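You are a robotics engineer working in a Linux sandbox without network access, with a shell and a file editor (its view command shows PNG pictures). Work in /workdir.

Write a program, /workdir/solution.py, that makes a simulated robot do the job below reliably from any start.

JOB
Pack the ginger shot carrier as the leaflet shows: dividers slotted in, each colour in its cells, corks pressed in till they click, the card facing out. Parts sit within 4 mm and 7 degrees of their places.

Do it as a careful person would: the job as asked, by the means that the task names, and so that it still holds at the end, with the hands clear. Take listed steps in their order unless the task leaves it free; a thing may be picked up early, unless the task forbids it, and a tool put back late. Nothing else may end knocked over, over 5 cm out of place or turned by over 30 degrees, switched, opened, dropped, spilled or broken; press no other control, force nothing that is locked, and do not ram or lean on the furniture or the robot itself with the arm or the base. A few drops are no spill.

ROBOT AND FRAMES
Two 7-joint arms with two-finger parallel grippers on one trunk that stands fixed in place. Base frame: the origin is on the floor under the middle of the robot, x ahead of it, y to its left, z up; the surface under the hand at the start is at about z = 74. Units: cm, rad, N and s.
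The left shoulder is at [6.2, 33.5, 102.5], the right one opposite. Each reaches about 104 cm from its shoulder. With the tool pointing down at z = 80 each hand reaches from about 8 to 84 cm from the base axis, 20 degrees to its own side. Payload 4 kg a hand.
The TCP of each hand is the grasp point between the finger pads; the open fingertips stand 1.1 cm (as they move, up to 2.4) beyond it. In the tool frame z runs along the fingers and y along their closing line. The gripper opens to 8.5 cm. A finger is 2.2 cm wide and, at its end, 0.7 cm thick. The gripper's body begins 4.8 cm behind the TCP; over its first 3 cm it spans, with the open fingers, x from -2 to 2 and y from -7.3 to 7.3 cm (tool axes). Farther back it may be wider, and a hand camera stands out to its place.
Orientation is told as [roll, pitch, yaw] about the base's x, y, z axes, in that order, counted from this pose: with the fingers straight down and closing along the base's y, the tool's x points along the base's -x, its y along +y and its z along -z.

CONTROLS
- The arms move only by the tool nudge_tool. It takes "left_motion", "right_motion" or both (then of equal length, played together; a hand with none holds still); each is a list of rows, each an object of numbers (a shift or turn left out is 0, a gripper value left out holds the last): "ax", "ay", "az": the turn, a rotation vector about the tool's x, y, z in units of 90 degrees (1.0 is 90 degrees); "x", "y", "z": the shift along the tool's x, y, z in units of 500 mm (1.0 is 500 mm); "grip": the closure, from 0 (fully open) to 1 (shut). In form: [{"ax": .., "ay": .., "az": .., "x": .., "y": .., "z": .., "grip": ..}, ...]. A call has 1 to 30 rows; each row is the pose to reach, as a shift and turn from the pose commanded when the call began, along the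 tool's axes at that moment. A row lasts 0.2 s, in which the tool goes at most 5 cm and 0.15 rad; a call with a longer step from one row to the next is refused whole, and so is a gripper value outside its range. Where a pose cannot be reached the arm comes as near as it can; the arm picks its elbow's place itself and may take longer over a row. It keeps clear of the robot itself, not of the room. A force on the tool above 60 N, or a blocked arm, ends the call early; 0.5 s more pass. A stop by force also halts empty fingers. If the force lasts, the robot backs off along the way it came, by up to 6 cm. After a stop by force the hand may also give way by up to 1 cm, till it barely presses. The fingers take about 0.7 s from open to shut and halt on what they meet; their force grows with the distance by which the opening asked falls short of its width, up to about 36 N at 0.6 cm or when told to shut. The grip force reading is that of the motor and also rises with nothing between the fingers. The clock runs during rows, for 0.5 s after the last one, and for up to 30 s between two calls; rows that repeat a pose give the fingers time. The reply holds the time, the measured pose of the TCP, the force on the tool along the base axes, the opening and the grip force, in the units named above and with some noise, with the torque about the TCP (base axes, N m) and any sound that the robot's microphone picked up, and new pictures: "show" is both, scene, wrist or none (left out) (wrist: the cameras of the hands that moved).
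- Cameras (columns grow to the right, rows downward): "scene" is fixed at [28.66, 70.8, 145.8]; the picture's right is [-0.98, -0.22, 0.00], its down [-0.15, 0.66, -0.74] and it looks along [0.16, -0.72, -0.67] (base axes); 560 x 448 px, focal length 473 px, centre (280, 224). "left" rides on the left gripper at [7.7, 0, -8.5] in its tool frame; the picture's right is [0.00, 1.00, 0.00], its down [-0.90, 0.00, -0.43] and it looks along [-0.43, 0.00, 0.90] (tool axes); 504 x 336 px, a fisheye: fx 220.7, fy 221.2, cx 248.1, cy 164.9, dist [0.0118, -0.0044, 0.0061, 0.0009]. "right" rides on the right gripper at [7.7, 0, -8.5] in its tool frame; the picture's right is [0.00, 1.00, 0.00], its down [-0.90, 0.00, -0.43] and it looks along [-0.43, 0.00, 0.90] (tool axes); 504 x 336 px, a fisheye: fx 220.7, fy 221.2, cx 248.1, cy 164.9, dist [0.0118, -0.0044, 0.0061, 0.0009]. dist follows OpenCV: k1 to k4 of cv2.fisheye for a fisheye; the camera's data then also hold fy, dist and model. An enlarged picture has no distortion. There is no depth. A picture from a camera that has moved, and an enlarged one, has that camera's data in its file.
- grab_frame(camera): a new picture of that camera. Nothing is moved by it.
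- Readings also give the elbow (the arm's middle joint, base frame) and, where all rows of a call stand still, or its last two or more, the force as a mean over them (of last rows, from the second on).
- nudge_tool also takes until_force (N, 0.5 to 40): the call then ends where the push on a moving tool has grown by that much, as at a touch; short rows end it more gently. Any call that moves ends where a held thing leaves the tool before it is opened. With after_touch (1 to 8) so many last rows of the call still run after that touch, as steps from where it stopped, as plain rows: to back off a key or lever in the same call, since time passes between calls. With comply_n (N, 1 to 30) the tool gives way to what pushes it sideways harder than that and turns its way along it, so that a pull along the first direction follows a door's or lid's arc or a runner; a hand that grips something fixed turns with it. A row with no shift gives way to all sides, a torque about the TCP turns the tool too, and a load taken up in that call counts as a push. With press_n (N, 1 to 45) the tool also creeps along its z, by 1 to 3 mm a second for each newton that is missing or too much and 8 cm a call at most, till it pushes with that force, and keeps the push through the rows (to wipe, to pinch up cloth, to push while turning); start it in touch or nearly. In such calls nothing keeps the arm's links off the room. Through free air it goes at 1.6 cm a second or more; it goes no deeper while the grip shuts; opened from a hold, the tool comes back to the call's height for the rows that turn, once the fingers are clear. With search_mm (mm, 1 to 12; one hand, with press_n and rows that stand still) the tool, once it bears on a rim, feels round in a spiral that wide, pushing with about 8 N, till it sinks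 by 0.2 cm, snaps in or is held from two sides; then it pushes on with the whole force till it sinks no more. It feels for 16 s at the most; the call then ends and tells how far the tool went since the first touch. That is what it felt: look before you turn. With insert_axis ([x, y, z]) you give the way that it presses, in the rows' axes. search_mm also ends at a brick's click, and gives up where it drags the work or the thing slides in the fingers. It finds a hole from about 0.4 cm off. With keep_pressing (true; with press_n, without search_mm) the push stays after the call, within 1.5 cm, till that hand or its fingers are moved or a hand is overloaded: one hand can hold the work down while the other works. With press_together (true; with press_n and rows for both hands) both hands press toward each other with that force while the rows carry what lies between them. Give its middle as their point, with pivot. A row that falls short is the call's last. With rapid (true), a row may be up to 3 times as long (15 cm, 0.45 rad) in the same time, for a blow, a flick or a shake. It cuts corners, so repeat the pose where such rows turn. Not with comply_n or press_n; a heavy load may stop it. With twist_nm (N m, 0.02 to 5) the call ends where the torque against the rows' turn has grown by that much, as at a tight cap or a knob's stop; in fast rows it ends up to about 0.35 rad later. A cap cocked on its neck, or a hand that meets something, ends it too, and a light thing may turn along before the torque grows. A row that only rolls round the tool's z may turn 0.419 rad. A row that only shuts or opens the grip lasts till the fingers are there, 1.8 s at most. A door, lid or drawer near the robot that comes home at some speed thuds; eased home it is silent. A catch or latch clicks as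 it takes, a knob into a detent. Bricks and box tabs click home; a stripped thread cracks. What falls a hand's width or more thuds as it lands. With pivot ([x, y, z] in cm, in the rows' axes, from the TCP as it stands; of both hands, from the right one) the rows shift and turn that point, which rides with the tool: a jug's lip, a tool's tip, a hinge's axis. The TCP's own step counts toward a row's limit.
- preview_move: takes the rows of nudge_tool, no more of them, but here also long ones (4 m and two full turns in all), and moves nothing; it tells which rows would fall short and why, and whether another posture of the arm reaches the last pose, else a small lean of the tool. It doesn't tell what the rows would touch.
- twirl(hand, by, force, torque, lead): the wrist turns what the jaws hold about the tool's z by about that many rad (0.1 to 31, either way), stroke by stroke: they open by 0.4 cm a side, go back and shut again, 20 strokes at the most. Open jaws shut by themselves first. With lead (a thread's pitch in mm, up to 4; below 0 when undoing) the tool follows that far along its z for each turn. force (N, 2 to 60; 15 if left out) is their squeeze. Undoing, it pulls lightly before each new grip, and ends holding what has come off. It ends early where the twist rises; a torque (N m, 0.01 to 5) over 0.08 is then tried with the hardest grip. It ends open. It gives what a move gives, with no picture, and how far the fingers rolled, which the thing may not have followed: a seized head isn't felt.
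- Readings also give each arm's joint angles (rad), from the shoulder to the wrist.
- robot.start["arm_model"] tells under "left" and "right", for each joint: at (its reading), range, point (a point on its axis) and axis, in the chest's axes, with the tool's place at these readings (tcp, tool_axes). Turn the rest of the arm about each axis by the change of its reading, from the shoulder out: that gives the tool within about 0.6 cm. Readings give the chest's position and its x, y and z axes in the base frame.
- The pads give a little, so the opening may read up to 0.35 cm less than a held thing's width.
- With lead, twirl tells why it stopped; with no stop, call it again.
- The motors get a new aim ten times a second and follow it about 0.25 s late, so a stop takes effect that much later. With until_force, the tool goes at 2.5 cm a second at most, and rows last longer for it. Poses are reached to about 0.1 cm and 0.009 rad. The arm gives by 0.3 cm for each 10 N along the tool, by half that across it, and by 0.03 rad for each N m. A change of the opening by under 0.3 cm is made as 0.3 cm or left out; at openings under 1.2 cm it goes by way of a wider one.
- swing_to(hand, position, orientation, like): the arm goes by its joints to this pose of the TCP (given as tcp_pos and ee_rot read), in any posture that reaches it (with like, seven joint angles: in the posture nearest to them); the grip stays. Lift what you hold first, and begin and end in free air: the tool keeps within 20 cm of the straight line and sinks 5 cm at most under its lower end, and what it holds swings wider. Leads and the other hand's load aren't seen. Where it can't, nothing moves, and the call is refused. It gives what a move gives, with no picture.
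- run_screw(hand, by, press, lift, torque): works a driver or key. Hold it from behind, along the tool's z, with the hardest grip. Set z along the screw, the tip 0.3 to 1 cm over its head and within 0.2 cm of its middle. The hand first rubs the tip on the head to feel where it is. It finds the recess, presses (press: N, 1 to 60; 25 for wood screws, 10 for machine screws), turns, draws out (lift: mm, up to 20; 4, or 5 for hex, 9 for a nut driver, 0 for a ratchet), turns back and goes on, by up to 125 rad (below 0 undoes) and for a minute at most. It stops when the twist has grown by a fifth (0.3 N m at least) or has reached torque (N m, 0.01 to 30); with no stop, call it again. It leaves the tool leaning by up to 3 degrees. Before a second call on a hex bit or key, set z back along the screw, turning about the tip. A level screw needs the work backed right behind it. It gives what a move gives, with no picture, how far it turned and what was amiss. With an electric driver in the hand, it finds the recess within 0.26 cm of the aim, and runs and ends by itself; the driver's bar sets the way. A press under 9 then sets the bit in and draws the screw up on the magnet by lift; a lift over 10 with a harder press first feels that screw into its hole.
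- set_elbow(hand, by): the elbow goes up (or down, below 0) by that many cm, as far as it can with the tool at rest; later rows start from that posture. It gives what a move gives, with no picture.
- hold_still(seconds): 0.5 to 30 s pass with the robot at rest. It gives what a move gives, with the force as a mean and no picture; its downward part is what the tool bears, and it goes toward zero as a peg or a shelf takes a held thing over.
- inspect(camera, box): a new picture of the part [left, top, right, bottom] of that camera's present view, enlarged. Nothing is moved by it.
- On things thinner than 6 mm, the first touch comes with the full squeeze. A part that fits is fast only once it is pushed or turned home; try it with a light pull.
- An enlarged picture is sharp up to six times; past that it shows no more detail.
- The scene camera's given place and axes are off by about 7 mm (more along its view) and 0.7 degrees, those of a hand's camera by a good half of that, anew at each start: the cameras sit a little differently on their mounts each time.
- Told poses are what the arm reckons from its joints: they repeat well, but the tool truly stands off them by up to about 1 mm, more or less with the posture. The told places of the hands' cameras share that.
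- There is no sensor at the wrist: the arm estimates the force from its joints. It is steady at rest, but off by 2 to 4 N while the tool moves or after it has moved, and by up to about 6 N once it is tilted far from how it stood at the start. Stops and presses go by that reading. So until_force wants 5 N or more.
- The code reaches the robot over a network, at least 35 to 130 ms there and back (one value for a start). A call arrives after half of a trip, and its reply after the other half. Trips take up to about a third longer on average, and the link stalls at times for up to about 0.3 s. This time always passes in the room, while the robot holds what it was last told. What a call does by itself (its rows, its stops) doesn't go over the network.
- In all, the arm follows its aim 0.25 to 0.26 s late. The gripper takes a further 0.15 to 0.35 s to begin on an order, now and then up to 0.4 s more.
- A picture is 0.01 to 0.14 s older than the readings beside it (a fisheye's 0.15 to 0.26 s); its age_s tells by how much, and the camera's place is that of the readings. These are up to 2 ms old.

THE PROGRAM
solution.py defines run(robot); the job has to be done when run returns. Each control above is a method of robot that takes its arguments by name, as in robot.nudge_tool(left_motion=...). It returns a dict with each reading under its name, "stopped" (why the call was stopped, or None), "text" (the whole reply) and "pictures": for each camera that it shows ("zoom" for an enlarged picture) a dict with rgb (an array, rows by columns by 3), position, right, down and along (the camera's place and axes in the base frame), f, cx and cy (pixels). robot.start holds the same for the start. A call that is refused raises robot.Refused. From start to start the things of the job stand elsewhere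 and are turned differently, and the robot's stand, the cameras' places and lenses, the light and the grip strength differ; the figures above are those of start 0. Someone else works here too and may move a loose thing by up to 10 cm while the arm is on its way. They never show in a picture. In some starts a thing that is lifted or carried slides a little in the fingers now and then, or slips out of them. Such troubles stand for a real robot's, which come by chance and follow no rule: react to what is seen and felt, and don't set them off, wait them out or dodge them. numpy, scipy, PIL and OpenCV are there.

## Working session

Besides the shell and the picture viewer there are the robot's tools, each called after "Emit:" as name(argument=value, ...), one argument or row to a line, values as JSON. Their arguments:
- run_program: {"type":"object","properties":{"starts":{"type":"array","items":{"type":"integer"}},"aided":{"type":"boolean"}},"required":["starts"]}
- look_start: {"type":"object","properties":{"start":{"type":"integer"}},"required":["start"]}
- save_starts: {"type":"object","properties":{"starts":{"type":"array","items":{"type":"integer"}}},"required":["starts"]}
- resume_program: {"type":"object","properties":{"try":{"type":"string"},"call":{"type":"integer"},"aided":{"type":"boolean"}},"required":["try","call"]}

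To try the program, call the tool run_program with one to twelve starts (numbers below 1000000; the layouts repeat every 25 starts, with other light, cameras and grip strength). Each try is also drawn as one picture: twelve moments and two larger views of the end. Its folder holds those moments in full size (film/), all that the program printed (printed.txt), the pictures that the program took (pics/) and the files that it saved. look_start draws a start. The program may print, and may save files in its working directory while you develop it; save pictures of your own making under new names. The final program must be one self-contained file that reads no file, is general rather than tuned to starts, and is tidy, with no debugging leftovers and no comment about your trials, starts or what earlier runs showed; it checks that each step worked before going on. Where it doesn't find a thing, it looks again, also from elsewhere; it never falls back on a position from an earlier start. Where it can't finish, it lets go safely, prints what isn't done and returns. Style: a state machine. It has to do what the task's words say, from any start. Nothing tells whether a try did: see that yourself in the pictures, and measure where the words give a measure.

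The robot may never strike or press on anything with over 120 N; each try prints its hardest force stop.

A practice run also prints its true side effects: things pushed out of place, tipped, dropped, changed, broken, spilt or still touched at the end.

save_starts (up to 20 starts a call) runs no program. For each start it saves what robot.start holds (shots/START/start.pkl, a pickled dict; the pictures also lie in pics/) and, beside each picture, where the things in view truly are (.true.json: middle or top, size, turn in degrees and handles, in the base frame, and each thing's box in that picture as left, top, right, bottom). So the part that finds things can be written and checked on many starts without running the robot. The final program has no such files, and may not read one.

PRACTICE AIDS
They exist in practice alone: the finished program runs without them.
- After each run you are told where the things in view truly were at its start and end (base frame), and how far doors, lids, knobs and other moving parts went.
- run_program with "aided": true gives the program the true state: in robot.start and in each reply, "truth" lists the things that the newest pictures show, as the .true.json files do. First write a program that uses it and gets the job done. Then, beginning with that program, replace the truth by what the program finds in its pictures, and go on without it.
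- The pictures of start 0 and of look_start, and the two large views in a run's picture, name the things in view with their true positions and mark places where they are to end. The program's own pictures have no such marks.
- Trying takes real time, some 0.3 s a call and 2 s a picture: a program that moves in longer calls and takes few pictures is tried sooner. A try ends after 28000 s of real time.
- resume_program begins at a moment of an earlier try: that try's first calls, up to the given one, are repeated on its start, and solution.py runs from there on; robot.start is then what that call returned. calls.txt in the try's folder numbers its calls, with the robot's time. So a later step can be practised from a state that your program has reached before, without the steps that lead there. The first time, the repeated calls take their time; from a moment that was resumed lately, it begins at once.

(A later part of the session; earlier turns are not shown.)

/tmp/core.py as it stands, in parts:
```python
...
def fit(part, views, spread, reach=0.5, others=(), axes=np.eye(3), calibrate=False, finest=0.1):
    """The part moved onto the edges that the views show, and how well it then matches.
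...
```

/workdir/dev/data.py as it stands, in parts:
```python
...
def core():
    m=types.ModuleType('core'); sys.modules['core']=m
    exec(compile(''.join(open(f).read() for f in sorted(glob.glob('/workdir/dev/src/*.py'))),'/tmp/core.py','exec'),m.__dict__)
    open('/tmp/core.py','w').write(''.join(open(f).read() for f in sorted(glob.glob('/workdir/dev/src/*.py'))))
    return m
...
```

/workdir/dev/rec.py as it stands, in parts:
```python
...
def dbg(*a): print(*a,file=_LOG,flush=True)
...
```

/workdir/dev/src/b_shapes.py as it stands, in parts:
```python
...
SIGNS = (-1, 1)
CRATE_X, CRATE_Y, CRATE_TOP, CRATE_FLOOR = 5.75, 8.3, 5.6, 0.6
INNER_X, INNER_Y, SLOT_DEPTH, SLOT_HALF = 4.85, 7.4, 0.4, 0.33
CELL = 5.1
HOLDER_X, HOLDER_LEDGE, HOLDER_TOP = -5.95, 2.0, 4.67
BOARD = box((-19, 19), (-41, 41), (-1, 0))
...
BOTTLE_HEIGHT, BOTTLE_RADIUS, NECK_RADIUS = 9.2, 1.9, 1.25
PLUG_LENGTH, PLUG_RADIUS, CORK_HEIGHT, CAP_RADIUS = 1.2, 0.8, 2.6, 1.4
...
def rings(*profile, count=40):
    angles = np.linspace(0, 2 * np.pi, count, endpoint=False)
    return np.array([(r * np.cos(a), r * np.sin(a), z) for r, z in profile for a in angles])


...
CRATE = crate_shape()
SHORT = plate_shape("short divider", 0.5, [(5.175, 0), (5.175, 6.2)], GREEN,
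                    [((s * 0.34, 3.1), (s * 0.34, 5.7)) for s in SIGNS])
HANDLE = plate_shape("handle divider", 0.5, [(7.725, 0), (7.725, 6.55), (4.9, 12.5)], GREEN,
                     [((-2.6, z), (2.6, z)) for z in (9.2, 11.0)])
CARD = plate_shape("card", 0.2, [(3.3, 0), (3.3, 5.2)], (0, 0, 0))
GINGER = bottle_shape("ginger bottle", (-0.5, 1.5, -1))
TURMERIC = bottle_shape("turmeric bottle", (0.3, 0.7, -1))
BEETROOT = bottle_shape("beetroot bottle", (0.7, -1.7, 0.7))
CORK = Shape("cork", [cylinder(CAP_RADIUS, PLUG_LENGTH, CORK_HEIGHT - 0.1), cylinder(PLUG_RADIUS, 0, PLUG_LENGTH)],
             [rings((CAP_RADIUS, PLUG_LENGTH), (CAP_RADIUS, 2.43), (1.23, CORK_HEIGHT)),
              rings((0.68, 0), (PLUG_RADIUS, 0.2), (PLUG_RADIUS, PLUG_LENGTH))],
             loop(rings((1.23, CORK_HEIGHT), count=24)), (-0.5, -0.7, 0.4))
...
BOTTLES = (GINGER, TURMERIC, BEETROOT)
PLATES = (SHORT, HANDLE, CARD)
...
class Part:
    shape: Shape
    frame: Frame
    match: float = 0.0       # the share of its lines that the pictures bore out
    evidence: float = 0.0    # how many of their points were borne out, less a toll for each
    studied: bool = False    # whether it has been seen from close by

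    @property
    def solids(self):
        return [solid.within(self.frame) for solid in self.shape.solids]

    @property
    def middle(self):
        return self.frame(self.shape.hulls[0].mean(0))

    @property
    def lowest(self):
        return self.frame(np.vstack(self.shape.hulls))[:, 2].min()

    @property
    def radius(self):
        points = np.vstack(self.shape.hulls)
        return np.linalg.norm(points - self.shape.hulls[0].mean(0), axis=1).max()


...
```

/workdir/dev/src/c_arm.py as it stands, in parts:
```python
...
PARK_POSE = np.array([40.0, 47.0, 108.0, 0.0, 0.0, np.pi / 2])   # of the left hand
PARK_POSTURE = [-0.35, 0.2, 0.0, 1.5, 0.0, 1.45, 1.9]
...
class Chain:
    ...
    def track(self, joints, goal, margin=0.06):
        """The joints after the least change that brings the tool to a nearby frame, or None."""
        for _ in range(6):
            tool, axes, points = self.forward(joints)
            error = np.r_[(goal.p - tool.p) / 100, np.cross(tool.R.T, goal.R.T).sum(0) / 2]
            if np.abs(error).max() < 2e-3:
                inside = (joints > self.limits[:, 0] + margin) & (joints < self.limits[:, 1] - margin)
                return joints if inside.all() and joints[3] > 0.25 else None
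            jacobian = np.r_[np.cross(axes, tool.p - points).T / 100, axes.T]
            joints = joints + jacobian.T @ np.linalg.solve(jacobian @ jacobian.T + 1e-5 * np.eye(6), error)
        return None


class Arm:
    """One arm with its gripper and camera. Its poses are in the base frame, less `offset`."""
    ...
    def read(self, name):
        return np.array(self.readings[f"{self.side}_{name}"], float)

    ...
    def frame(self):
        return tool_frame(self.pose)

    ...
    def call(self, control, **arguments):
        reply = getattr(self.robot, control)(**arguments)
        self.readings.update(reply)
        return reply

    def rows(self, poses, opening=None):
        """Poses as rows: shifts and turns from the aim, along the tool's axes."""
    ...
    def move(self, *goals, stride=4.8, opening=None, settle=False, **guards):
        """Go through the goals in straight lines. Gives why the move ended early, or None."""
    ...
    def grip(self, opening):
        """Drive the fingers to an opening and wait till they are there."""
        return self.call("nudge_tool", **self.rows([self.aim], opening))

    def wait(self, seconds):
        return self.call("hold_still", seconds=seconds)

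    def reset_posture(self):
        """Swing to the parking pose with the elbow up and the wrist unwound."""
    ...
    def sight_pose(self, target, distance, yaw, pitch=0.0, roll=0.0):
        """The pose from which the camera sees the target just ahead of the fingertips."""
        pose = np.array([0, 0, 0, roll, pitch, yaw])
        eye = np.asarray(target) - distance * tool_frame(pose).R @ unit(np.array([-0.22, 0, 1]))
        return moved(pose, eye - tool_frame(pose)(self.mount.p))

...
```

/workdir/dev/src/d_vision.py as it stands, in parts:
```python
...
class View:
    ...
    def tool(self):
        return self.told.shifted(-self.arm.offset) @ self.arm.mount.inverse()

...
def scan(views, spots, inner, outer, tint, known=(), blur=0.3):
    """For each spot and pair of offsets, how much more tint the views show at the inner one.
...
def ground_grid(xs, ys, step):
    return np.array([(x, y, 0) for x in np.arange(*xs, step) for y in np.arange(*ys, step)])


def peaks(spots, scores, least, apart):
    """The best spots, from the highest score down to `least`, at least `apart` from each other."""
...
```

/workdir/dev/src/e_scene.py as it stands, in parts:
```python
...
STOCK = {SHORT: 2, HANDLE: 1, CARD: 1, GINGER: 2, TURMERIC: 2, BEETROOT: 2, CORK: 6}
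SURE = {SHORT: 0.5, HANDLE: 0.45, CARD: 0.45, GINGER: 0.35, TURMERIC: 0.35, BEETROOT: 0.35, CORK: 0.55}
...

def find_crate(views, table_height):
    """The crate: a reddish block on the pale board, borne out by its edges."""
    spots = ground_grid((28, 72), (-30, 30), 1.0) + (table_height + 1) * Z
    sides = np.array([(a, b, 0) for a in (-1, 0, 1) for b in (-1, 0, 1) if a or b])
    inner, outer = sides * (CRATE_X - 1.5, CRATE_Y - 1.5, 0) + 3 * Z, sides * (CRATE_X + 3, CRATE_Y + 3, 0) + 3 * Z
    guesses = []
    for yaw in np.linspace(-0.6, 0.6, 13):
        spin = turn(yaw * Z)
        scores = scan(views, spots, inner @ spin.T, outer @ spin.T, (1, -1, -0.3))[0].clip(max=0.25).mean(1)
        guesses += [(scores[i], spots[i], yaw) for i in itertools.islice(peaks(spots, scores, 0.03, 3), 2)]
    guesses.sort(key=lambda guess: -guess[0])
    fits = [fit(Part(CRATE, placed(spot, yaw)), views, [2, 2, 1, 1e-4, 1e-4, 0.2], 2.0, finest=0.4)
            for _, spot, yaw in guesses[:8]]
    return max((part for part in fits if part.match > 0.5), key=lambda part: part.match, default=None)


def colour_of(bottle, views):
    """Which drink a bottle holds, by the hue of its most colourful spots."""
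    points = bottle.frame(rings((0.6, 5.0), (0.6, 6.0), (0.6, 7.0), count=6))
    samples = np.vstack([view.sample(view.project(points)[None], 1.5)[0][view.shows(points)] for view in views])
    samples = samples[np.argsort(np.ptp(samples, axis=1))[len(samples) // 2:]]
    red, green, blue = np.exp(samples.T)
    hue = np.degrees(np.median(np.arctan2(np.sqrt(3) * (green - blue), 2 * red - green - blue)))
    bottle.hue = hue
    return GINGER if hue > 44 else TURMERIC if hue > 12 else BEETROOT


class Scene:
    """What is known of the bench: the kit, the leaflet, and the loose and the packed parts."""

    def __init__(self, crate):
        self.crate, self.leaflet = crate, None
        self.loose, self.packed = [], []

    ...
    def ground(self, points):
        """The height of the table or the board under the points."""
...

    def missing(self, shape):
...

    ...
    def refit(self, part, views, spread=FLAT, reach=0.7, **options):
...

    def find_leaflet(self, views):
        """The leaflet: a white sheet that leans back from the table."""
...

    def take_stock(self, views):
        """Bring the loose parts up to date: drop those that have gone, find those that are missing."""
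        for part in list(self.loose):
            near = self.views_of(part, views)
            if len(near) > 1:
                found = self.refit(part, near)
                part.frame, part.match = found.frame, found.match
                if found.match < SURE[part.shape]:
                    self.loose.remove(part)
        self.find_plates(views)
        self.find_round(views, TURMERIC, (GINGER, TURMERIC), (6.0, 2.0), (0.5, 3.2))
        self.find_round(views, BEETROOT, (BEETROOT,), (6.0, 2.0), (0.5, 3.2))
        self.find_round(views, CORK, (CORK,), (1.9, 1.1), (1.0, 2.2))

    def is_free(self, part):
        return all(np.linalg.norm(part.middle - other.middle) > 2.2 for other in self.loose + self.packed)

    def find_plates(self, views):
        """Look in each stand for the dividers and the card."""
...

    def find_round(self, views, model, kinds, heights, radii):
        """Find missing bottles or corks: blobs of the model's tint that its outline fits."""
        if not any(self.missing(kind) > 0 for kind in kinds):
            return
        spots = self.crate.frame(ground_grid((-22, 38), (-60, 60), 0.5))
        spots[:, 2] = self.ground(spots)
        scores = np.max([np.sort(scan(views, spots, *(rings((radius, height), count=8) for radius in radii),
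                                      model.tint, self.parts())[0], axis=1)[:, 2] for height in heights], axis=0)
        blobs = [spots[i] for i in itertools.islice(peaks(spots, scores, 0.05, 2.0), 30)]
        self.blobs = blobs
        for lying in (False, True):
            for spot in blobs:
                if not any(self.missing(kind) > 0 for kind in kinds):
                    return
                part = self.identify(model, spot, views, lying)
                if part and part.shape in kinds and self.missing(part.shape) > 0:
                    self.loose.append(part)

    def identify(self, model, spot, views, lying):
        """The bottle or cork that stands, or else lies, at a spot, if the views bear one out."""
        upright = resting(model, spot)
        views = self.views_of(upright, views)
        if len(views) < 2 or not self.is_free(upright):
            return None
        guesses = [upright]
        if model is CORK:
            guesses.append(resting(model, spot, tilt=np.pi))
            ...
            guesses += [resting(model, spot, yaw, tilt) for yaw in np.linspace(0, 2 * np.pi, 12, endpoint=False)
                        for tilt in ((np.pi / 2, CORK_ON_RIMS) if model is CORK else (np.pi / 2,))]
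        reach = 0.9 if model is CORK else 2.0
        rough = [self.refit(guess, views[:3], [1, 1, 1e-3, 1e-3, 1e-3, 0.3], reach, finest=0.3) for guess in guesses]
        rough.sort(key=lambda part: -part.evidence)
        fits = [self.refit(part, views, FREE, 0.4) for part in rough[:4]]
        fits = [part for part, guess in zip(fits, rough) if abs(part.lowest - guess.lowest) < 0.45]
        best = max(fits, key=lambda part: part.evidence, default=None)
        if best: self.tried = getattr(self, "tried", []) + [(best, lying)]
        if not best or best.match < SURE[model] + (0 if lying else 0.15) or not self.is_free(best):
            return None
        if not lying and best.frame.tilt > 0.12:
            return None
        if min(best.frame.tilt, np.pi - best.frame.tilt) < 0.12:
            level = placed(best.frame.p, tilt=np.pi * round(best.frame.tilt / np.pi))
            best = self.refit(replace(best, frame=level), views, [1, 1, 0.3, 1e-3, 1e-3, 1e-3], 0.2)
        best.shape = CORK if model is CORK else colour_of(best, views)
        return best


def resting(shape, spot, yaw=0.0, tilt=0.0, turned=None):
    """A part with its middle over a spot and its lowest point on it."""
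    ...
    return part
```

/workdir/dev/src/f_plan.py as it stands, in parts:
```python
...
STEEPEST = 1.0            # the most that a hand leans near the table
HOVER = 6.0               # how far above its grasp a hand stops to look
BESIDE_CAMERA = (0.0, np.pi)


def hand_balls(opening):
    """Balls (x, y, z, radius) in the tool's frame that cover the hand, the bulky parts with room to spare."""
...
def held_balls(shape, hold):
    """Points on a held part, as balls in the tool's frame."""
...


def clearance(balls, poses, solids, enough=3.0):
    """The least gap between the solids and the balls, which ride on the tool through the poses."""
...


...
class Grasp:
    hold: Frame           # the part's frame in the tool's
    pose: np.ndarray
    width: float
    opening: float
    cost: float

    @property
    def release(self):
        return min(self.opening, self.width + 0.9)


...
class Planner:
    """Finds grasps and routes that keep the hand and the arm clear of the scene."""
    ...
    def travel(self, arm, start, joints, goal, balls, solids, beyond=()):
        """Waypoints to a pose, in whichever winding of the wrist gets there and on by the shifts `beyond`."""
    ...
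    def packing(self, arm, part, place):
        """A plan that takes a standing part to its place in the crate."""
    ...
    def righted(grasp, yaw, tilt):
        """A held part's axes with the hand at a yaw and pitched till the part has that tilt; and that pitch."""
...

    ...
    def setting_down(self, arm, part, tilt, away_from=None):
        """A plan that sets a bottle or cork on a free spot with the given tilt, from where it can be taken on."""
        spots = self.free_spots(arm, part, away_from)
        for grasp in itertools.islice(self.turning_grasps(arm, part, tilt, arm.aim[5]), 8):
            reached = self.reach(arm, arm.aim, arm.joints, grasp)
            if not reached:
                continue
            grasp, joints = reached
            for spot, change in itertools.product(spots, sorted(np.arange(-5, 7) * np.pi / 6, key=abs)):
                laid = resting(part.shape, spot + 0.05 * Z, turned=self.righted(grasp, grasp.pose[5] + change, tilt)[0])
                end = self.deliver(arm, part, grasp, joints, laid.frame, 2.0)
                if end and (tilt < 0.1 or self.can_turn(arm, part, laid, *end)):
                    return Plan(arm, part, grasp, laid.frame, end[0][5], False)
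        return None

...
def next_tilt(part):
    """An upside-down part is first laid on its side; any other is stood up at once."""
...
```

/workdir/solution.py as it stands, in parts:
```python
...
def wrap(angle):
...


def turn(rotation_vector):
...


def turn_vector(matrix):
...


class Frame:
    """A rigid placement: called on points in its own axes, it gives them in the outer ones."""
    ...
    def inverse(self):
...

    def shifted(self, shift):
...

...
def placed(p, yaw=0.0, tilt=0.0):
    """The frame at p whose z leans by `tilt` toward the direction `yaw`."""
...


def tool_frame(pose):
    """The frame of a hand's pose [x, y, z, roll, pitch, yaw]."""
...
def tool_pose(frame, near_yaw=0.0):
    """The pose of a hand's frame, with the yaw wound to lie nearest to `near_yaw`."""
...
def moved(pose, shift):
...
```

```bash
cd /workdir/dev && python3 - <<'EOF'
import re
def sub(f,a,b,n=1):
    s=open(f).read(); assert a in s,(f,a); open(f,'w').write(s.replace(a,b,n))
sub('src/c_arm.py','joints[3] > 0.25','joints[3] > 0.45')
sub('src/f_plan.py','BESIDE_CAMERA = (0.0, np.pi)\n','')
sub('src/e_scene.py','''    bottle.hue = hue
    return GINGER if hue > 44 else TURMERIC if hue > 12 else BEETROOT''','''    return hue


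def colour_of(bottle, views):
    hue = hue_of(bottle, views)
    return GINGER if hue > 40.5 else TURMERIC if hue > 18 else BEETROOT''')
sub('src/e_scene.py','''def colour_of(bottle, views):
    """Which drink a bottle holds, by the hue of its most colourful spots."""''','''def hue_of(bottle, views):
    """The hue of a bottle's most colourful spots, in degrees."""''')
sub('src/e_scene.py','        self.blobs = blobs\n','')
sub('src/e_scene.py','        if best: self.tried = getattr(self, "tried", []) + [(best, lying)]\n','')
sub('src/e_scene.py','''    def take_stock(self, views):
        """Bring the loose parts up to date: drop those that have gone, find those that are missing."""
        for part in list(self.loose):''','''    def drop_absent(self, views):
        """Forget the loose parts that are no longer where they were."""
        for part in list(self.loose):''')
sub('src/e_scene.py','''                    self.loose.remove(part)
        self.find_plates(views)
        self.find_round(views, TURMERIC, (GINGER, TURMERIC), (6.0, 2.0), (0.5, 3.2))
        self.find_round(views, BEETROOT, (BEETROOT,), (6.0, 2.0), (0.5, 3.2))
        self.find_round(views, CORK, (CORK,), (1.9, 1.1), (1.0, 2.2))
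''','''                    self.loose.remove(part)

    def take_stock(self, views, barren=()):
        """Find the parts that are missing, except near the barren spots."""
        self.find_plates(views)
        searches = [(TURMERIC, (GINGER, TURMERIC)), (BEETROOT, (BEETROOT,)), (CORK, (CORK,))]
        for lying, (model, kinds) in itertools.product((False, True), searches):
            if any(self.missing(kind) > 0 for kind in kinds):
                self.find_round(views, model, kinds, lying, barren)
''')
s=open('src/e_scene.py').read()
a=s.index('    def find_round('); b=s.index('    def identify(')
s=s[:a]+'''    def find_round(self, views, model, kinds, lying, barren):
        """Find missing bottles or corks: blobs of the model's tint that its outline fits."""
        heights, radii = ((1.9, 1.1), (1.0, 2.2)) if model is CORK else ((2.0,) if lying else (6.0,), (0.5, 3.2))
        spots = self.crate.frame(ground_grid((-22, 38), (-60, 60), 0.5))
        for spot in barren:
            spots = spots[np.linalg.norm((spots - spot)[:, :2], axis=1) > 3]
        spots[:, 2] = self.ground(spots)
        scores = np.max([np.sort(scan(views, spots, *(rings((radius, height), count=8) for radius in radii),
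                                      model.tint, self.parts())[0], axis=1)[:, 2] for height in heights], axis=0)
        for blob in itertools.islice(peaks(spots, scores, 0.05, 2.0), 10 if lying else 24):
            part = self.identify(model, spots[blob], views, lying)
            if part and part.shape in kinds and self.missing(part.shape) > 0:
                self.loose.append(part)
            if all(self.missing(kind) <= 0 for kind in kinds):
                return

'''+s[b:]
s=s.replace('''        best.shape = CORK if model is CORK else colour_of(best, views)
''','''        best.shape = CORK if model is CORK else colour_of(best, views)
        best.studied = not lying
''')
open('src/e_scene.py','w').write(s)
sub('src/b_shapes.py','studied: bool = False    # whether it has been seen from close by','studied: bool = True     # False while it is only a guess from afar')
EOF
cat > src/g_job.py <<'EOF'


# ---------------------------------------------------------------------------- the job

SURVEY_HEIGHT = 30.0      # of the hand over the board: above the leaflet and all else
ENTRY_GAP = 0.5           # a part is lined up this far above where it enters
IN_HAND = [0.4, 0.1, 0.4, 0.005, 0.1, 0.005]      # spreads for `fit` along the tool's axes
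SLIPPED = "the held thing left"


@dataclass(eq=False)
class Place:
    shape: Shape
    frame: Frame              # of the packed part, in the crate's axes
    depth: float              # how far the part goes in
    seat: "Place" = None      # a cork's bottle
    part: Part = None
    tries: int = 0

    @property
    def rise(self):
        return self.depth + (2.0 if self.seat else ENTRY_GAP + 0.5)


def leaflet_places():
    """The places in the leaflet's order. Ginger stands on the left, seen from the card's side."""
    floor = CRATE_FLOOR * Z
    shorts = [Place(SHORT, placed(floor + s * CELL / 2 * Y, np.pi / 2), CRATE_TOP - CRATE_FLOOR) for s in SIGNS]
    bottles = [Place(shape, Frame(floor + CELL * (row * X + column * Y)), SHORT_HEIGHT)
               for shape, column in zip(BOTTLES, (1, 0, -1)) for row in (0.5, -0.5)]
    corks = [Place(CORK, bottle.frame.shifted((BOTTLE_HEIGHT - PLUG_LENGTH) * Z), PLUG_LENGTH, bottle)
             for bottle in bottles]
    card = Place(CARD, Frame((HOLDER_X, 0, HOLDER_LEDGE)), HOLDER_TOP - HOLDER_LEDGE)
    return [*shorts, Place(HANDLE, Frame(floor), SHORT_HEIGHT), *bottles, *corks, card]


class State(enum.Enum):
    FIND_CRATE = enum.auto()
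    SURVEY = enum.auto()
    SEARCH = enum.auto()
    STUDY = enum.auto()
    CHOOSE = enum.auto()
    GRASP = enum.auto()
    CARRY = enum.auto()
    SET_DOWN = enum.auto()
    INSERT = enum.auto()
    CHECK = enum.auto()
    FINISH = enum.auto()
    DONE = enum.auto()


class Slipped(Exception):
    """The held part has left the fingers."""


class Packer:
    """The state machine: each state is a method of its name that returns the next state."""

    def __init__(self, robot):
        readings = dict(robot.start)
        self.robot = robot
        self.arms = [Arm(robot, side, readings) for side in ("left", "right")]
        self.planner = Planner(self.arms)
        self.places = leaflet_places()
        self.scene = None
        self.busy = None          # the arm that isn't parked
        self.plan = None
        self.hold = None          # the held part's frame in the tool's
        self.views, self.barren = [], []      # the last survey or search, and the spots ruled out in it
        self.lost_at = None
        self.surveys = 0

    def run(self):
        state = State.FIND_CRATE
        while state is not State.DONE:
            try:
                state = getattr(self, state.name.lower())()
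            except Slipped:
                state = self.after_slip()

    @property
    def place(self):
        return next((place for place in self.places if not place.part), None)

    # ---- moving

    def park(self, arm):
        """Take an arm up and out of the way, and put its elbow back up."""
        parked = PARK_POSE * arm.mirror
        arm.move(moved(arm.aim, max(parked[2] - arm.aim[2], 0) * Z))
        waypoints, _ = self.planner.travel(arm, arm.aim, arm.joints, parked, hand_balls(arm.opening),
                                           self.planner.solids(arm))
        if waypoints:
            arm.move(*waypoints)
        if np.abs(wrap(arm.joints - PARK_POSTURE)).max() > 0.5 or not waypoints:
            arm.reset_posture()
        self.busy = None

    def go(self, arm, pose, beyond=(), opening=None):
        """Travel to a pose by a clear route, if there is one that lets the arm go on by the shifts `beyond`."""
        part = self.plan.part if self.hold else None
        balls = hand_balls(opening or arm.opening)
        if part:
            balls = np.vstack([balls, held_balls(part.shape, self.hold)])
        waypoints, _ = self.planner.travel(arm, arm.aim, arm.joints, pose, balls,
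                                           self.planner.solids(arm, part), beyond)
        if not waypoints:
            return False
        if self.busy not in (arm, None):
            self.park(self.busy)
        self.busy = arm
        if len(waypoints) > 2:
            self.checked(arm.move(waypoints.pop(0), stride=2.0 if part else 4.8))
        return not self.checked(arm.move(*waypoints, opening=opening, stride=3.5 if part else 4.8, settle=True))

    def checked(self, stop):
        """The reason for a stop, unless it is that the held part is gone."""
        if self.hold and (SLIPPED in (stop or "") or self.plan.arm.opening < self.plan.grasp.width / 2 - 0.2):
            raise Slipped
        return stop

    def arms_for(self, point):
        return sorted(self.arms, key=lambda arm: np.linalg.norm(point - arm.chain.points[1]) - 8 * (arm is self.busy))

    def sight(self, arm, target, radius, distance, yaws, pitch=0.0, roll=0.0):
        """A picture of a target from the first of the yaws that the arm can get to, or None."""
        for yaw in yaws:
            pose = arm.sight_pose(target, distance, yaw, pitch, roll)
            way_down = [moved(pose, height * Z) for height in range(0, 16, 2)]
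            if clearance(hand_balls(arm.opening), way_down, self.planner.solids(arm)) > 1.5 and self.go(arm, pose):
                return arm.look(target, radius)
        return None

    def look_round(self, target, radius, distance):
        """Pictures of a spot from several sides."""
        for arm, farther in itertools.product(self.arms_for(target), (0, 7)):
            views = [self.sight(arm, target, radius, distance + farther, arm.aim[5] + YAW_CHANGES, pitch, roll)
                     for pitch, roll in ((0.1, 0.3), (0.1, -0.3), (-0.35, 0))]
            views = [view for view in views if view]
            if len(views) > 1:
                return views
        return []

    # ---- finding things

    def find_crate(self):
        """Find the crate, and calibrate each hand's camera on it."""
        table_height = 74.0
        for arm in self.arms:
            arm.move(moved(arm.aim, max(PARK_POSE[2] - arm.aim[2], 0) * Z))
        for arm in sorted(self.arms, key=lambda arm: -abs(arm.aim[1])):
            arm.reset_posture()
        crate, views = None, []
        for arm, (x, y) in itertools.product(self.arms, ((48, 20), (48, -2), (60, 10), (36, 10))):
            if not crate and self.go(arm, np.array([x, y, PARK_POSE[2], 0, 0, np.pi / 2]) * arm.mirror):
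                views.append(arm.look(np.array([x, 0, table_height]), 28))
                crate = find_crate(views, table_height) if len(views) > 1 else None
        if not crate:
            return State.FINISH
        left, right = self.arms
        crate = self.calibrate(left, crate)
        right.offset = self.calibrate(right, crate).frame.p - crate.frame.p
        right.aim = moved(right.aim, -right.offset)
        self.scene = self.planner.scene = Scene(crate)
        return State.SURVEY

    def calibrate(self, arm, crate):
        """Fit the crate and the mounting of the arm's camera to pictures from several sides."""
        middle, side = crate.frame(3 * Z), arm.mirror[5]
        views = [self.sight(arm, middle, 11.5, 26, side * (yaw + YAW_CHANGES / 2), pitch, side * roll)
                 for yaw, pitch, roll in ((0.1, 0, 0.25), (0.1, -0.3, -0.2), (1.57, 0.1, 0), (3.1, -0.1, 0))]
        views = [view for view in views if view]
        for reach in (1.5, 0.2):
            crate = fit(crate, views, [2, 2, 1, 1e-4, 1e-4, 0.1], reach, calibrate=True)
        return crate

    def survey(self):
        """Look over the whole table, each time from other places."""
        origin, views = self.scene.crate.frame, []
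        yaw, shift = np.pi / 2 + (0, -1.0, 1.0)[self.surveys % 3], (0, 7, -4)[self.surveys % 3]
        for arm in sorted(self.arms, key=lambda arm: arm is not self.busy):
            for index, across in enumerate((-2, 12, 26, 40, 54)):
                row = origin((0, arm.mirror[1] * (across + shift), 0))
                stations = [np.array([x, row[1] + 3 * arm.mirror[1], row[2] + SURVEY_HEIGHT, 0, 0, yaw * arm.mirror[5]])
                            for x in ((46, 38), (58, 52, 44))[index % 2]]
                if any(self.go(arm, station) for station in stations):
                    views += [arm.look(row + ahead * X, 17) for ahead in (-5, 20)]
        self.surveys += 1
        if not self.scene.leaflet:
            self.scene.find_leaflet(views)
        self.scene.drop_absent(views)
        self.views, self.barren = views, []
        return State.STUDY

    def search(self):
        """Look round the spot where a part was lost."""
        self.views, self.barren = self.look_round(self.lost_at, 16, 30), []
        self.scene.drop_absent(self.views)
        return State.STUDY

    def study(self):
        """Take stock, and look closely at one part that seems not to stand upright."""
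        scene = self.scene
        scene.take_stock(self.views, self.barren)
        doubtful = [part for part in scene.loose if not part.studied]
        if not doubtful:
            complete = all(scene.missing(shape) <= 0 for shape in STOCK)
            self.surveys *= not complete
            return State.CHOOSE if complete or self.surveys >= 3 else State.SURVEY
        spot = doubtful[0].middle
        views = self.look_round(spot, doubtful[0].radius + 4, 21)
        scene.loose = [part for part in scene.loose if part.studied]
        scene.take_stock(views)
        for part in scene.loose:
            part.studied |= np.linalg.norm(part.middle - spot) < part.radius + 2
        self.barren.append(spot)
        return State.STUDY

    def lose(self, part):
        """Give a part up as gone from where it was."""
        self.scene.loose = [other for other in self.scene.loose if other is not part]
        self.lost_at = part.middle
        self.lost_at[2] = self.scene.ground(self.lost_at) + 2
        return State.SEARCH

    def after_slip(self):
        arm, part = self.plan.arm, self.plan.part
        print(f"The {part.shape.name} slipped out of the fingers.")
        part.frame, self.hold = arm.frame @ self.hold, None
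        arm.move(moved(arm.aim, 8 * Z))
        return self.lose(part)

    # ---- packing

    def choose(self):
        """Plan how to fill the next place: at once, or by first turning or moving a part."""
        place = self.place
        if not place or place.tries >= 12:
            return State.FINISH
        place.tries += 1
        for _ in range(2):
            self.plan = next((plan for plan in self.plans_for(place) if plan), None)
            if self.plan:
                return State.GRASP
            if self.busy:
                self.park(self.busy)
        return State.SURVEY if place.tries < 3 else State.FINISH

    def plans_for(self, place):
        """Plans toward filling a place, the most direct first; None for each that doesn't work out."""
        planner, scene = self.planner, self.scene
        parts = [part for part in scene.loose if part.shape is place.shape]
        parts.sort(key=lambda part: np.linalg.norm(part.middle - scene.crate.middle))
        pairs = [(arm, part) for part in parts for arm in self.arms_for(part.middle)]
        yield from (planner.packing(arm, part, place) for arm, part in pairs if part.frame.tilt < 0.3)
        if place.shape in PLATES:
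            return
        yield from (planner.setting_down(arm, part, next_tilt(part)) for arm, part in pairs)
        neighbours = [(np.linalg.norm(other.middle - part.middle), other, part) for part in parts
                      for other in scene.loose if other is not part and other.shape not in PLATES]
        for distance, other, part in sorted(neighbours, key=lambda entry: entry[0]):
            if distance < 14:
                yield from (planner.setting_down(arm, other, next_tilt(other), part.middle)
                            for arm in self.arms_for(other.middle))

    def grasp(self):
        """Come down round the part, looking twice that it is still there, and close the fingers."""
        arm, part, grasp = self.plan.arm, self.plan.part, self.plan.grasp
        if not self.go(arm, moved(grasp.pose, HOVER * Z), [-HOVER * Z], grasp.opening):
            self.park(arm)
            return State.CHOOSE
        hover = arm.aim.copy()
        pose = moved(hover, grasp.pose[:3] - hover[:3])
        for guards in ({"until_force": 6}, {}):
            seen = self.scene.refit(part, [arm.look(part.middle, part.radius + 1.5)])
            shift = seen.middle - part.middle
            if seen.match < SURE[part.shape] or np.linalg.norm(shift) > 0.8:
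                arm.move(hover)
                return self.lose(part)
            part.frame = seen.frame if part.frame.tilt % np.pi > 0.1 else part.frame.shifted(shift)
            pose = moved(pose, shift)
            if arm.move(pose, settle=True, **guards):
                arm.move(hover)
                return self.lose(part)
        arm.grip(0)
        if not -0.45 < arm.opening - grasp.width < 0.3 or arm.opening < 0.05:
            arm.grip(grasp.opening)
            arm.move(hover)
            return self.lose(part)
        self.hold = arm.frame.inverse() @ part.frame
        self.hold = self.hold.shifted(-self.hold(part.shape.hulls[0].mean(0))[1] * Y)
        return State.CARRY

    def carry(self):
        plan, arm = self.plan, self.plan.arm
        rise = self.place.rise if plan.packs else 2.0
        pose = tool_pose(plan.goal.shifted(rise * Z) @ self.hold.inverse(), plan.goal_yaw)
        if not self.go(arm, pose, [-rise * Z]):
            return State.FINISH
        return State.INSERT if plan.packs else State.SET_DOWN

    def held(self, view, reach=0.5):
        """Measure how the part sits in the fingers; gives the part as it is seen."""
        part = self.plan.part
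        part.frame = view.tool @ self.hold
        seen = self.scene.refit(part, [view], IN_HAND, reach, axes=view.tool.R, finest=0.06)
        if seen.match > SURE[part.shape]:
            self.hold, part.frame = view.tool.inverse() @ seen.frame, seen.frame
        return seen

    def release(self, lift):
        arm, part = self.plan.arm, self.plan.part
        part.frame, self.hold = arm.frame @ self.hold, None
        arm.grip(self.plan.grasp.release)
        arm.move(moved(arm.aim, lift * Z), stride=2.0, settle=True)

    def set_down(self):
        """Lower the part onto the board at the planned tilt and let go."""
        plan, arm, part = self.plan, self.plan.arm, self.plan.part
        self.held(arm.look(arm.frame(self.hold.p), part.radius + 2))
        grasp = replace(plan.grasp, hold=self.hold, pose=arm.aim)
        goal = Part(part.shape, plan.goal)
        turned = self.planner.righted(grasp, arm.aim[5], plan.goal.tilt)[0]
        laid = resting(part.shape, np.r_[goal.middle[:2], goal.lowest], turned=turned)
        pose = tool_pose(laid.frame @ self.hold.inverse(), arm.aim[5])
        self.checked(arm.move(moved(pose, 0.6 * Z), stride=1.0))
        self.checked(arm.move(moved(pose, -0.15 * Z), stride=0.15, until_force=5))
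        self.release(HOVER)
        part.frame = laid.frame
        seen = self.scene.refit(part, [arm.look(part.middle, part.radius + 1.5)])
        part.frame = seen.frame
        return State.CHOOSE if seen.match > SURE[part.shape] + 0.1 else self.lose(part)

    def seated_frame(self, view):
        """Where the held part belongs, as this view has it."""
        place, part = self.place, self.plan.part
        if place.seat:
            bottle = self.scene.refit(place.seat.part, [view], [0.3, 0.3, 0.02, 1e-3, 1e-3, 1e-3], 0.4)
            spot = bottle.frame((BOTTLE_HEIGHT - PLUG_LENGTH) * Z)
        else:
            crate = self.scene.refit(self.scene.crate, [view], [0.2, 0.2, 0.02, 1e-4, 1e-4, 0.005], 0.2, finest=0.06)
            spot = crate.frame(place.frame.p)
            if part.shape in PLATES:
                target = crate.frame @ place.frame
                return target @ placed((0, 0, 0), np.pi * (abs(wrap(target.yaw - part.frame.yaw)) > np.pi / 2))
        return Frame(spot, turn(np.cross(part.frame.R[:, 2], Z)) @ part.frame.R)

    def look_at_work(self):
        arm, part = self.plan.arm, self.plan.part
        return arm.look((arm.frame @ self.hold).p + Z, 8 if part.shape in PLATES else 6 if part.shape in BOTTLES else 4)

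    def line_up(self, height):
        """Bring the held part over its place; gives the hand's pose with the part seated."""
        arm, place = self.plan.arm, self.place
        tolerance = 0.04 if place.shape in PLATES else 0.1
        for look in range(3):
            view = self.look_at_work()
            self.held(view, 0.5 if look == 0 else 0.2)
            seated = tool_pose(self.seated_frame(view) @ self.hold.inverse(), arm.aim[5])
            goal = moved(seated, height * Z)
            if look and self.misfit(goal) < tolerance:
                break
            for _ in range(10):
                if self.misfit(goal) < tolerance * 0.8 and abs(arm.pose[2] - goal[2]) < 0.15:
                    break
                self.checked(arm.move(moved(goal, (0.2, 0.2, 0.1)), goal, settle=True))
        return seated

    def misfit(self, goal):
        """How far the held part's foot stands sideways from where it would with the hand at the goal."""
        points = self.plan.part.shape.hulls[0]
        foot = self.hold(points[points[:, 2] < points[:, 2].min() + 0.01])
        return np.abs(self.plan.arm.frame(foot) - tool_frame(goal)(foot))[:, :2].max()

    def insert(self):
        """Line the part up, lower it by feel, and let go once it is seated."""
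        arm, place, part = self.plan.arm, self.place, self.plan.part
        for _ in range(6):
            seated = self.line_up(place.depth + (1.5 if place.seat else ENTRY_GAP))
            above = arm.aim.copy()
            if self.push_home(seated[2]):
                self.release(HOVER)
                return State.CHECK
            self.checked(arm.move(moved(above, 0.5 * Z), stride=1.0, settle=True))
        return State.FINISH

    def sink_to(self, height, force, stride=0.5):
        """Lower the hand to a height; says whether it got there without a push of that force."""
        arm = self.plan.arm
        return not self.checked(arm.move(moved(arm.aim, (height - arm.aim[2]) * Z), stride=stride, until_force=force))

    def push_home(self, height):
        """Lower the lined-up part till the hand is at that height; says whether it is then seated."""
        arm, place, part = self.plan.arm, self.place, self.plan.part
        if place.shape is CORK:
            self.sink_to(height + 0.9, 8)
            reply = arm.press(28)
            return "click" in reply["text"] or arm.pose[2] < height + 0.1
        if place.shape in PLATES:
            entry = height + (place.depth if place.shape is CARD else CRATE_TOP - CRATE_FLOOR)
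            if not self.sink_to(entry - 0.9, 6, 0.15):
                return False
            before = self.hold
            self.held(self.look_at_work(), 0.6)
            change = before.inverse() @ self.hold
            if np.linalg.norm(turn_vector(change.R)) > 0.05 or np.linalg.norm(change.p) > 0.4:
                return False
            if place.shape is CARD:
                return True
        if not self.sink_to(height + 0.4, 10):
            return False
        self.sink_to(height - 0.2, 6, 0.15)
        return True

    def check(self):
        """See that the part sits in its place."""
        arm, place, part = self.plan.arm, self.place, self.plan.part
        nominal = self.scene.crate.frame @ place.frame
        part.frame = Frame(part.frame.p * (1, 1, 0) + nominal.p[2] * Z, nominal.R)
        seen = self.scene.refit(part, [arm.look(part.middle, part.radius + 1.5)], [0.3, 0.3, 0.3, 0.02, 0.02, 0.02], 0.4)
        self.scene.loose.remove(part)
        self.scene.packed.append(part)
        place.part = part
        return State.CHOOSE

    def finish(self):
        """Let go, take the hands clear and say how the job stands."""
        if self.hold:
            self.release(HOVER)
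        if self.busy:
            self.park(self.busy)
        undone = [place.shape.name for place in self.places if not place.part]
        print("Not packed: " + ", ".join(undone) if undone else "The carrier is packed.")
        return State.DONE


def run(robot):
    Packer(robot).run()
EOF
python3 - <<'EOF'
def sub(f,a,b,n=1):
    f='/workdir/dev/'+f
    s=open(f).read(); assert a in s,(f,a); open(f,'w').write(s.replace(a,b,n))
sub('src/b_shapes.py','CELL = 5.1\n','CELL, SHORT_HEIGHT = 5.1, 6.2\n')
sub('src/b_shapes.py','(5.175, 6.2)]','(5.175, SHORT_HEIGHT)]')
sub('src/f_plan.py','HOVER = 6.0               # how far above its grasp a hand stops to look\n','HOVER = 6.0               # how far above its grasp a hand stops to look\nYAW_CHANGES = np.array(sorted(np.arange(-5, 7) * np.pi / 6, key=abs))\n')
sub('src/f_plan.py','sorted(np.arange(-5, 7) * np.pi / 6, key=abs)):\n                laid','YAW_CHANGES):\n                laid')
sub('src/c_arm.py','''    def wait(self, seconds):''','''    def press(self, force, **options):
        """Push along the fingers for a while."""
        reply = self.call("nudge_tool", **self.rows([self.aim] * 8), press_n=force, **options)
        self.aim = self.pose
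        return reply

    def wait(self, seconds):''')
EOF
cat > trace.py <<'EOF'

# ---- dev tracing
def _truth_parts(T):
    out=[]
    for t in T or []:
        n=t['name']; sh={'shor':SHORT,'hand':HANDLE,'labe':CARD,'ging':GINGER,'turm':TURMERIC,'beet':BEETROOT,'cork':CORK}.get(n[:4])
        if sh is not None: out.append((sh,np.array(t['centre']),t['yaw'],t['tilt']))
    return out
def _centre(p): return p.frame(np.vstack(p.shape.hulls)[:,2].max()/2*Z)
def _desc(p,R=None):
    s=f"{p.shape.name[:4]}{_centre(p)} T{np.degrees(p.frame.tilt):.1f} m{p.match:.2f}"
    T=_truth_parts(getattr(R,'seen',None))
    if T and p.shape in STOCK:
        t=min(T,key=lambda t:np.linalg.norm(t[1]-_centre(p)))
        s+=f" |err{_centre(p)-t[1]} T{t[3]}"+('' if t[0] is p.shape else ' IS '+t[0].name)
    return s
def main(R):
    global Packer
    FITS=[]
    def wrapm(cls,name,after):
        f=getattr(cls,name)
        def g(self,*a,**k):
            t=_time.process_time(); r=f(self,*a,**k); after(self,a,k,r,_time.process_time()-t); return r
        setattr(cls,name,g)
    def state(name):
        f=getattr(Packer,name)
        def g(self):
            R.tag=name; t=_time.process_time(); r=f(self); dt=_time.process_time()-t
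            x=''
            if name=='choose' and r is State.GRASP:
                p=self.plan; x=f"[{self.places.index(self.place)}] {p.arm.side} {_desc(p.part)} grasp{p.grasp.pose} o{p.grasp.opening:.1f} packs={p.packs} goal{p.goal.p} T{p.goal.tilt:.2f} yaw{p.goal_yaw:.2f}"
            if name=='study' and r is not State.STUDY: x=' '.join(f"{p.shape.name[:2]}({p.middle[0]:.0f},{p.middle[1]:.0f}|{p.match:.2f}"+(f" T{np.degrees(p.frame.tilt):.0f}" if p.frame.tilt>.02 else '')+')' for p in self.scene.loose)
            if name=='study' and r is State.STUDY: x=str(self.barren[-1])
            if name=='find_crate' and self.scene: x=f"{self.scene.crate.frame.p} {self.scene.crate.frame.yaw:.4f} m{self.scene.crate.match:.2f} off{self.arms[1].offset}"
            dbg(f"== {name}->{r.name} #{R.n} t{R.clock:.0f} cpu{dt:.1f} {x}")
            if name=='check' and self.place and self.places.index(self.place)>=STOP_AT: return State.FINISH
            return r
        setattr(Packer,name,g)
    for s in State:
        if s is not State.DONE: state(s.name.lower())
    def on_refit(self,a,k,r,dt):
        if R.tag in('study','survey','search'): return
        FITS.append((a[1][0].n,R.tag,r.shape.name,r.frame.p,r.frame.R,r.match,a[0].frame.p,a[0].frame.R))
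        dbg(f"   fit#{a[1][0].n} {_desc(r,R)} d{r.middle-a[0].middle} rot{turn_vector(r.frame.R@a[0].frame.R.T)*100}")
    wrapm(Scene,'refit',on_refit)
    def on_view(self,a,k,r,dt): self.n=R.n
    wrapm(View,'__init__',on_view)
    def on_move(self,a,k,r,dt):
        if R.tag in('insert','set_down') and ('until_force' in k or r): dbg(f"   move#{R.n} e{(self.pose-a[-1])*[1,1,1,100,100,100]} F{self.read('wrist_force')} M{self.read('moment')} o{self.opening} {r}")
        elif r: dbg(f"   move#{R.n} to{a[-1]} at{self.pose} q{self.joints} {r}")
    wrapm(Arm,'move',on_move)
    wrapm(Arm,'press',lambda s,a,k,r,dt: dbg(f"   press#{R.n} z{s.pose[2]:.2f} F{s.read('wrist_force')} o{s.opening}"))
    wrapm(Arm,'grip',lambda s,a,k,r,dt: dbg(f"   grip#{R.n} {a[0]:.2f} -> {s.opening} f{s.read('finger_force')}"))
    P=Packer(R)
    try: P.run()
    finally:
        _pickle.dump(dict(fits=FITS,arms={a.side:(a.offset,a.mount_error.p,a.mount_error.R) for a in P.arms},crate=P.scene and (P.scene.crate.frame.p,P.scene.crate.frame.R)),open('fits.pkl','wb'))
EOF
cat > build.sh <<'EOF'
#!/bin/bash
# build.sh [extra dev file]  -> dev build with tracing
cd /workdir && cat dev/src/*.py dev/rec.py > solution.py && echo "STOP_AT=${STOP_AT:-99}" >> solution.py && cat dev/trace.py "$@" >> solution.py && python3 -c "import ast;ast.parse(open('solution.py').read())" && wc -l solution.py
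EOF
chmod +x build.sh; STOP_AT=5 ./build.sh
```

```text
1630 solution.py
```

Emit:
run_program(
  starts=[17,3],
  aided=true,
)

```text
start 17: the program ran to its end; ended at 9 s after 4 calls; force stops 0; side effects: none; picture: runs/015_start17/film.png
truly, at the start (base frame, cm): short divider middle [53.0, 39.0, 78.1], turned -90.0 degrees; short divider middle [53.0, 25.0, 78.1], turned -90.0 degrees; handle divider middle [62.0, 32.0, 81.2], turned -90.0 degrees; ginger shot bottle middle [34.4, 2.5, 79.6], turned -33.0 degrees; ginger shot bottle middle [66.3, 34.5, 79.6], turned -174.0 degrees; turmeric shot bottle middle [55.6, -31.3, 79.6], turned 68.0 degrees; turmeric shot bottle middle [40.9, -15.3, 79.6], turned -87.0 degrees; beetroot shot bottle middle [36.1, -4.3, 79.6], turned -67.0 degrees; beetroot shot bottle middle [34.8, -23.4, 79.6], turned 162.0 degrees; label card middle [62.5, 6.0, 77.6], turned -90.0 degrees; cork stopper middle [49.2, -16.8, 76.3], turned -107.0 degrees; cork stopper middle [54.4, -21.6, 76.3], turned -38.0 degrees; cork stopper middle [64.2, -36.3, 75.3], turned 48.0 degrees; cork stopper middle [47.7, -32.5, 76.3], turned 5.0 degrees; cork stopper middle [39.4, -29.8, 76.3], turned -146.0 degrees; cork stopper middle [49.4, -22.2, 76.3], turned 104.0 degrees
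truly, at the end (base frame, cm): short divider middle [53.0, 39.0, 78.1], turned -90.0 degrees; short divider middle [53.0, 25.0, 78.1], turned -90.0 degrees; handle divider middle [62.0, 32.0, 81.2], turned -90.0 degrees; ginger shot bottle middle [34.4, 2.5, 79.6], turned -33.0 degrees; ginger shot bottle middle [66.3, 34.5, 79.6], turned -174.0 degrees; turmeric shot bottle middle [55.6, -31.3, 79.6], turned 68.0 degrees; turmeric shot bottle middle [40.9, -15.3, 79.6], turned -87.0 degrees; beetroot shot bottle middle [36.1, -4.3, 79.6], turned -67.0 degrees; beetroot shot bottle middle [34.8, -23.4, 79.6], turned 162.0 degrees; label card middle [62.5, 6.0, 77.6], turned -90.0 degrees; cork stopper middle [49.2, -16.8, 76.3], turned -107.0 degrees; cork stopper middle [54.4, -21.6, 76.3], turned -38.0 degrees; cork stopper middle [64.2, -36.3, 75.3], turned 48.0 degrees; cork stopper middle [47.7, -32.5, 76.3], turned 5.0 degrees; cork stopper middle [39.4, -29.8, 76.3], turned -146.0 degrees; cork stopper middle [49.4, -22.2, 76.3], turned 104.0 degrees
vel(arm, arm.aim, arm.joints, pose, balls,
                   ~~~~~~~~~~~~~~~~~~~^^^^^^^^^^^^^^^^^^^^^^^^^^^^^^^^^^^^^^^
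                                       self.planner.solids(arm, part), beyond)
                                       ^^^^^^^^^^^^^^^^^^^^^^^^^^^^^^^^^^^^^^^
  File "solution.py", line 982, in travel
    waypoints = self.route(start, wound, balls, solids)
  File "solution.py", line 960, in route
    return [up] * (height > start[2]) + [over] + [goal] * (height > goal[2])
           ~~~~~^~~~~~~~~~~~~~~~~~~~~
TypeError: can't multiply sequence by non-int of type 'numpy.bool'

start 3: the program ran to its end; ended at 9 s after 4 calls; force stops 0; side effects: none; picture: runs/015_start3/film.png
truly, at the start (base frame, cm): short divider middle [53.0, 39.0, 78.1], turned -90.0 degrees; short divider middle [53.0, 25.0, 78.1], turned -90.0 degrees; handle divider middle [62.0, 32.0, 81.2], turned -90.0 degrees; ginger shot bottle middle [32.2, -28.2, 79.6], turned 87.0 degrees; ginger shot bottle middle [60.9, 45.6, 79.6], turned 49.0 degrees; turmeric shot bottle middle [54.8, -21.5, 79.6], turned -18.0 degrees; turmeric shot bottle middle [33.3, 1.5, 79.6], turned -119.0 degrees; beetroot shot bottle middle [44.6, 40.8, 79.6], turned 17.0 degrees; beetroot shot bottle middle [35.8, -13.1, 79.6], turned -166.0 degrees; label card middle [62.5, 6.0, 77.6], turned -90.0 degrees; cork stopper middle [72.6, -14.8, 75.2], turned -73.0 degrees; cork stopper middle [53.6, -14.4, 76.3], turned -58.0 degrees; cork stopper middle [51.4, -33.7, 76.3], turned -9.0 degrees; cork stopper middle [57.3, -34.3, 76.3], turned -151.0 degrees; cork stopper middle [46.5, -21.4, 76.3], turned 7.0 degrees; cork stopper middle [68.4, -27.4, 75.3], turned -8.0 degrees
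truly, at the end (base frame, cm): short divider middle [53.0, 39.0, 78.1], turned -90.0 degrees; short divider middle [53.0, 25.0, 78.1], turned -90.0 degrees; handle divider middle [62.0, 32.0, 81.2], turned -90.0 degrees; ginger shot bottle middle [32.2, -28.2, 79.6], turned 87.0 degrees; ginger shot bottle middle [60.9, 45.6, 79.6], turned 49.0 degrees; turmeric shot bottle middle [54.8, -21.5, 79.6], turned -18.0 degrees; turmeric shot bottle middle [33.3, 1.5, 79.6], turned -119.0 degrees; beetroot shot bottle middle [44.6, 40.8, 79.6], turned 17.0 degrees; beetroot shot bottle middle [35.8, -13.1, 79.6], turned -166.0 degrees; label card middle [62.5, 6.0, 77.6], turned -90.0 degrees; cork stopper middle [72.6, -14.8, 75.2], turned -73.0 degrees; cork stopper middle [53.6, -14.4, 76.3], turned -58.0 degrees; cork stopper middle [51.4, -33.7, 76.3], turned -9.0 degrees; cork stopper middle [57.3, -34.3, 76.3], turned -151.0 degrees; cork stopper middle [46.5, -21.4, 76.3], turned 7.0 degrees; cork stopper middle [68.4, -27.4, 75.3], turned -8.0 degrees
vel(arm, arm.aim, arm.joints, pose, balls,
                   ~~~~~~~~~~~~~~~~~~~^^^^^^^^^^^^^^^^^^^^^^^^^^^^^^^^^^^^^^^
                                       self.planner.solids(arm, part), beyond)
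                                       ^^^^^^^^^^^^^^^^^^^^^^^^^^^^^^^^^^^^^^^
  File "solution.py", line 982, in travel
    waypoints = self.route(start, wound, balls, solids)
  File "solution.py", line 960, in route
    return [up] * (height > start[2]) + [over] + [goal] * (height > goal[2])
           ~~~~~^~~~~~~~~~~~~~~~~~~~~
TypeError: can't multiply sequence by non-int of type 'numpy.bool'
```

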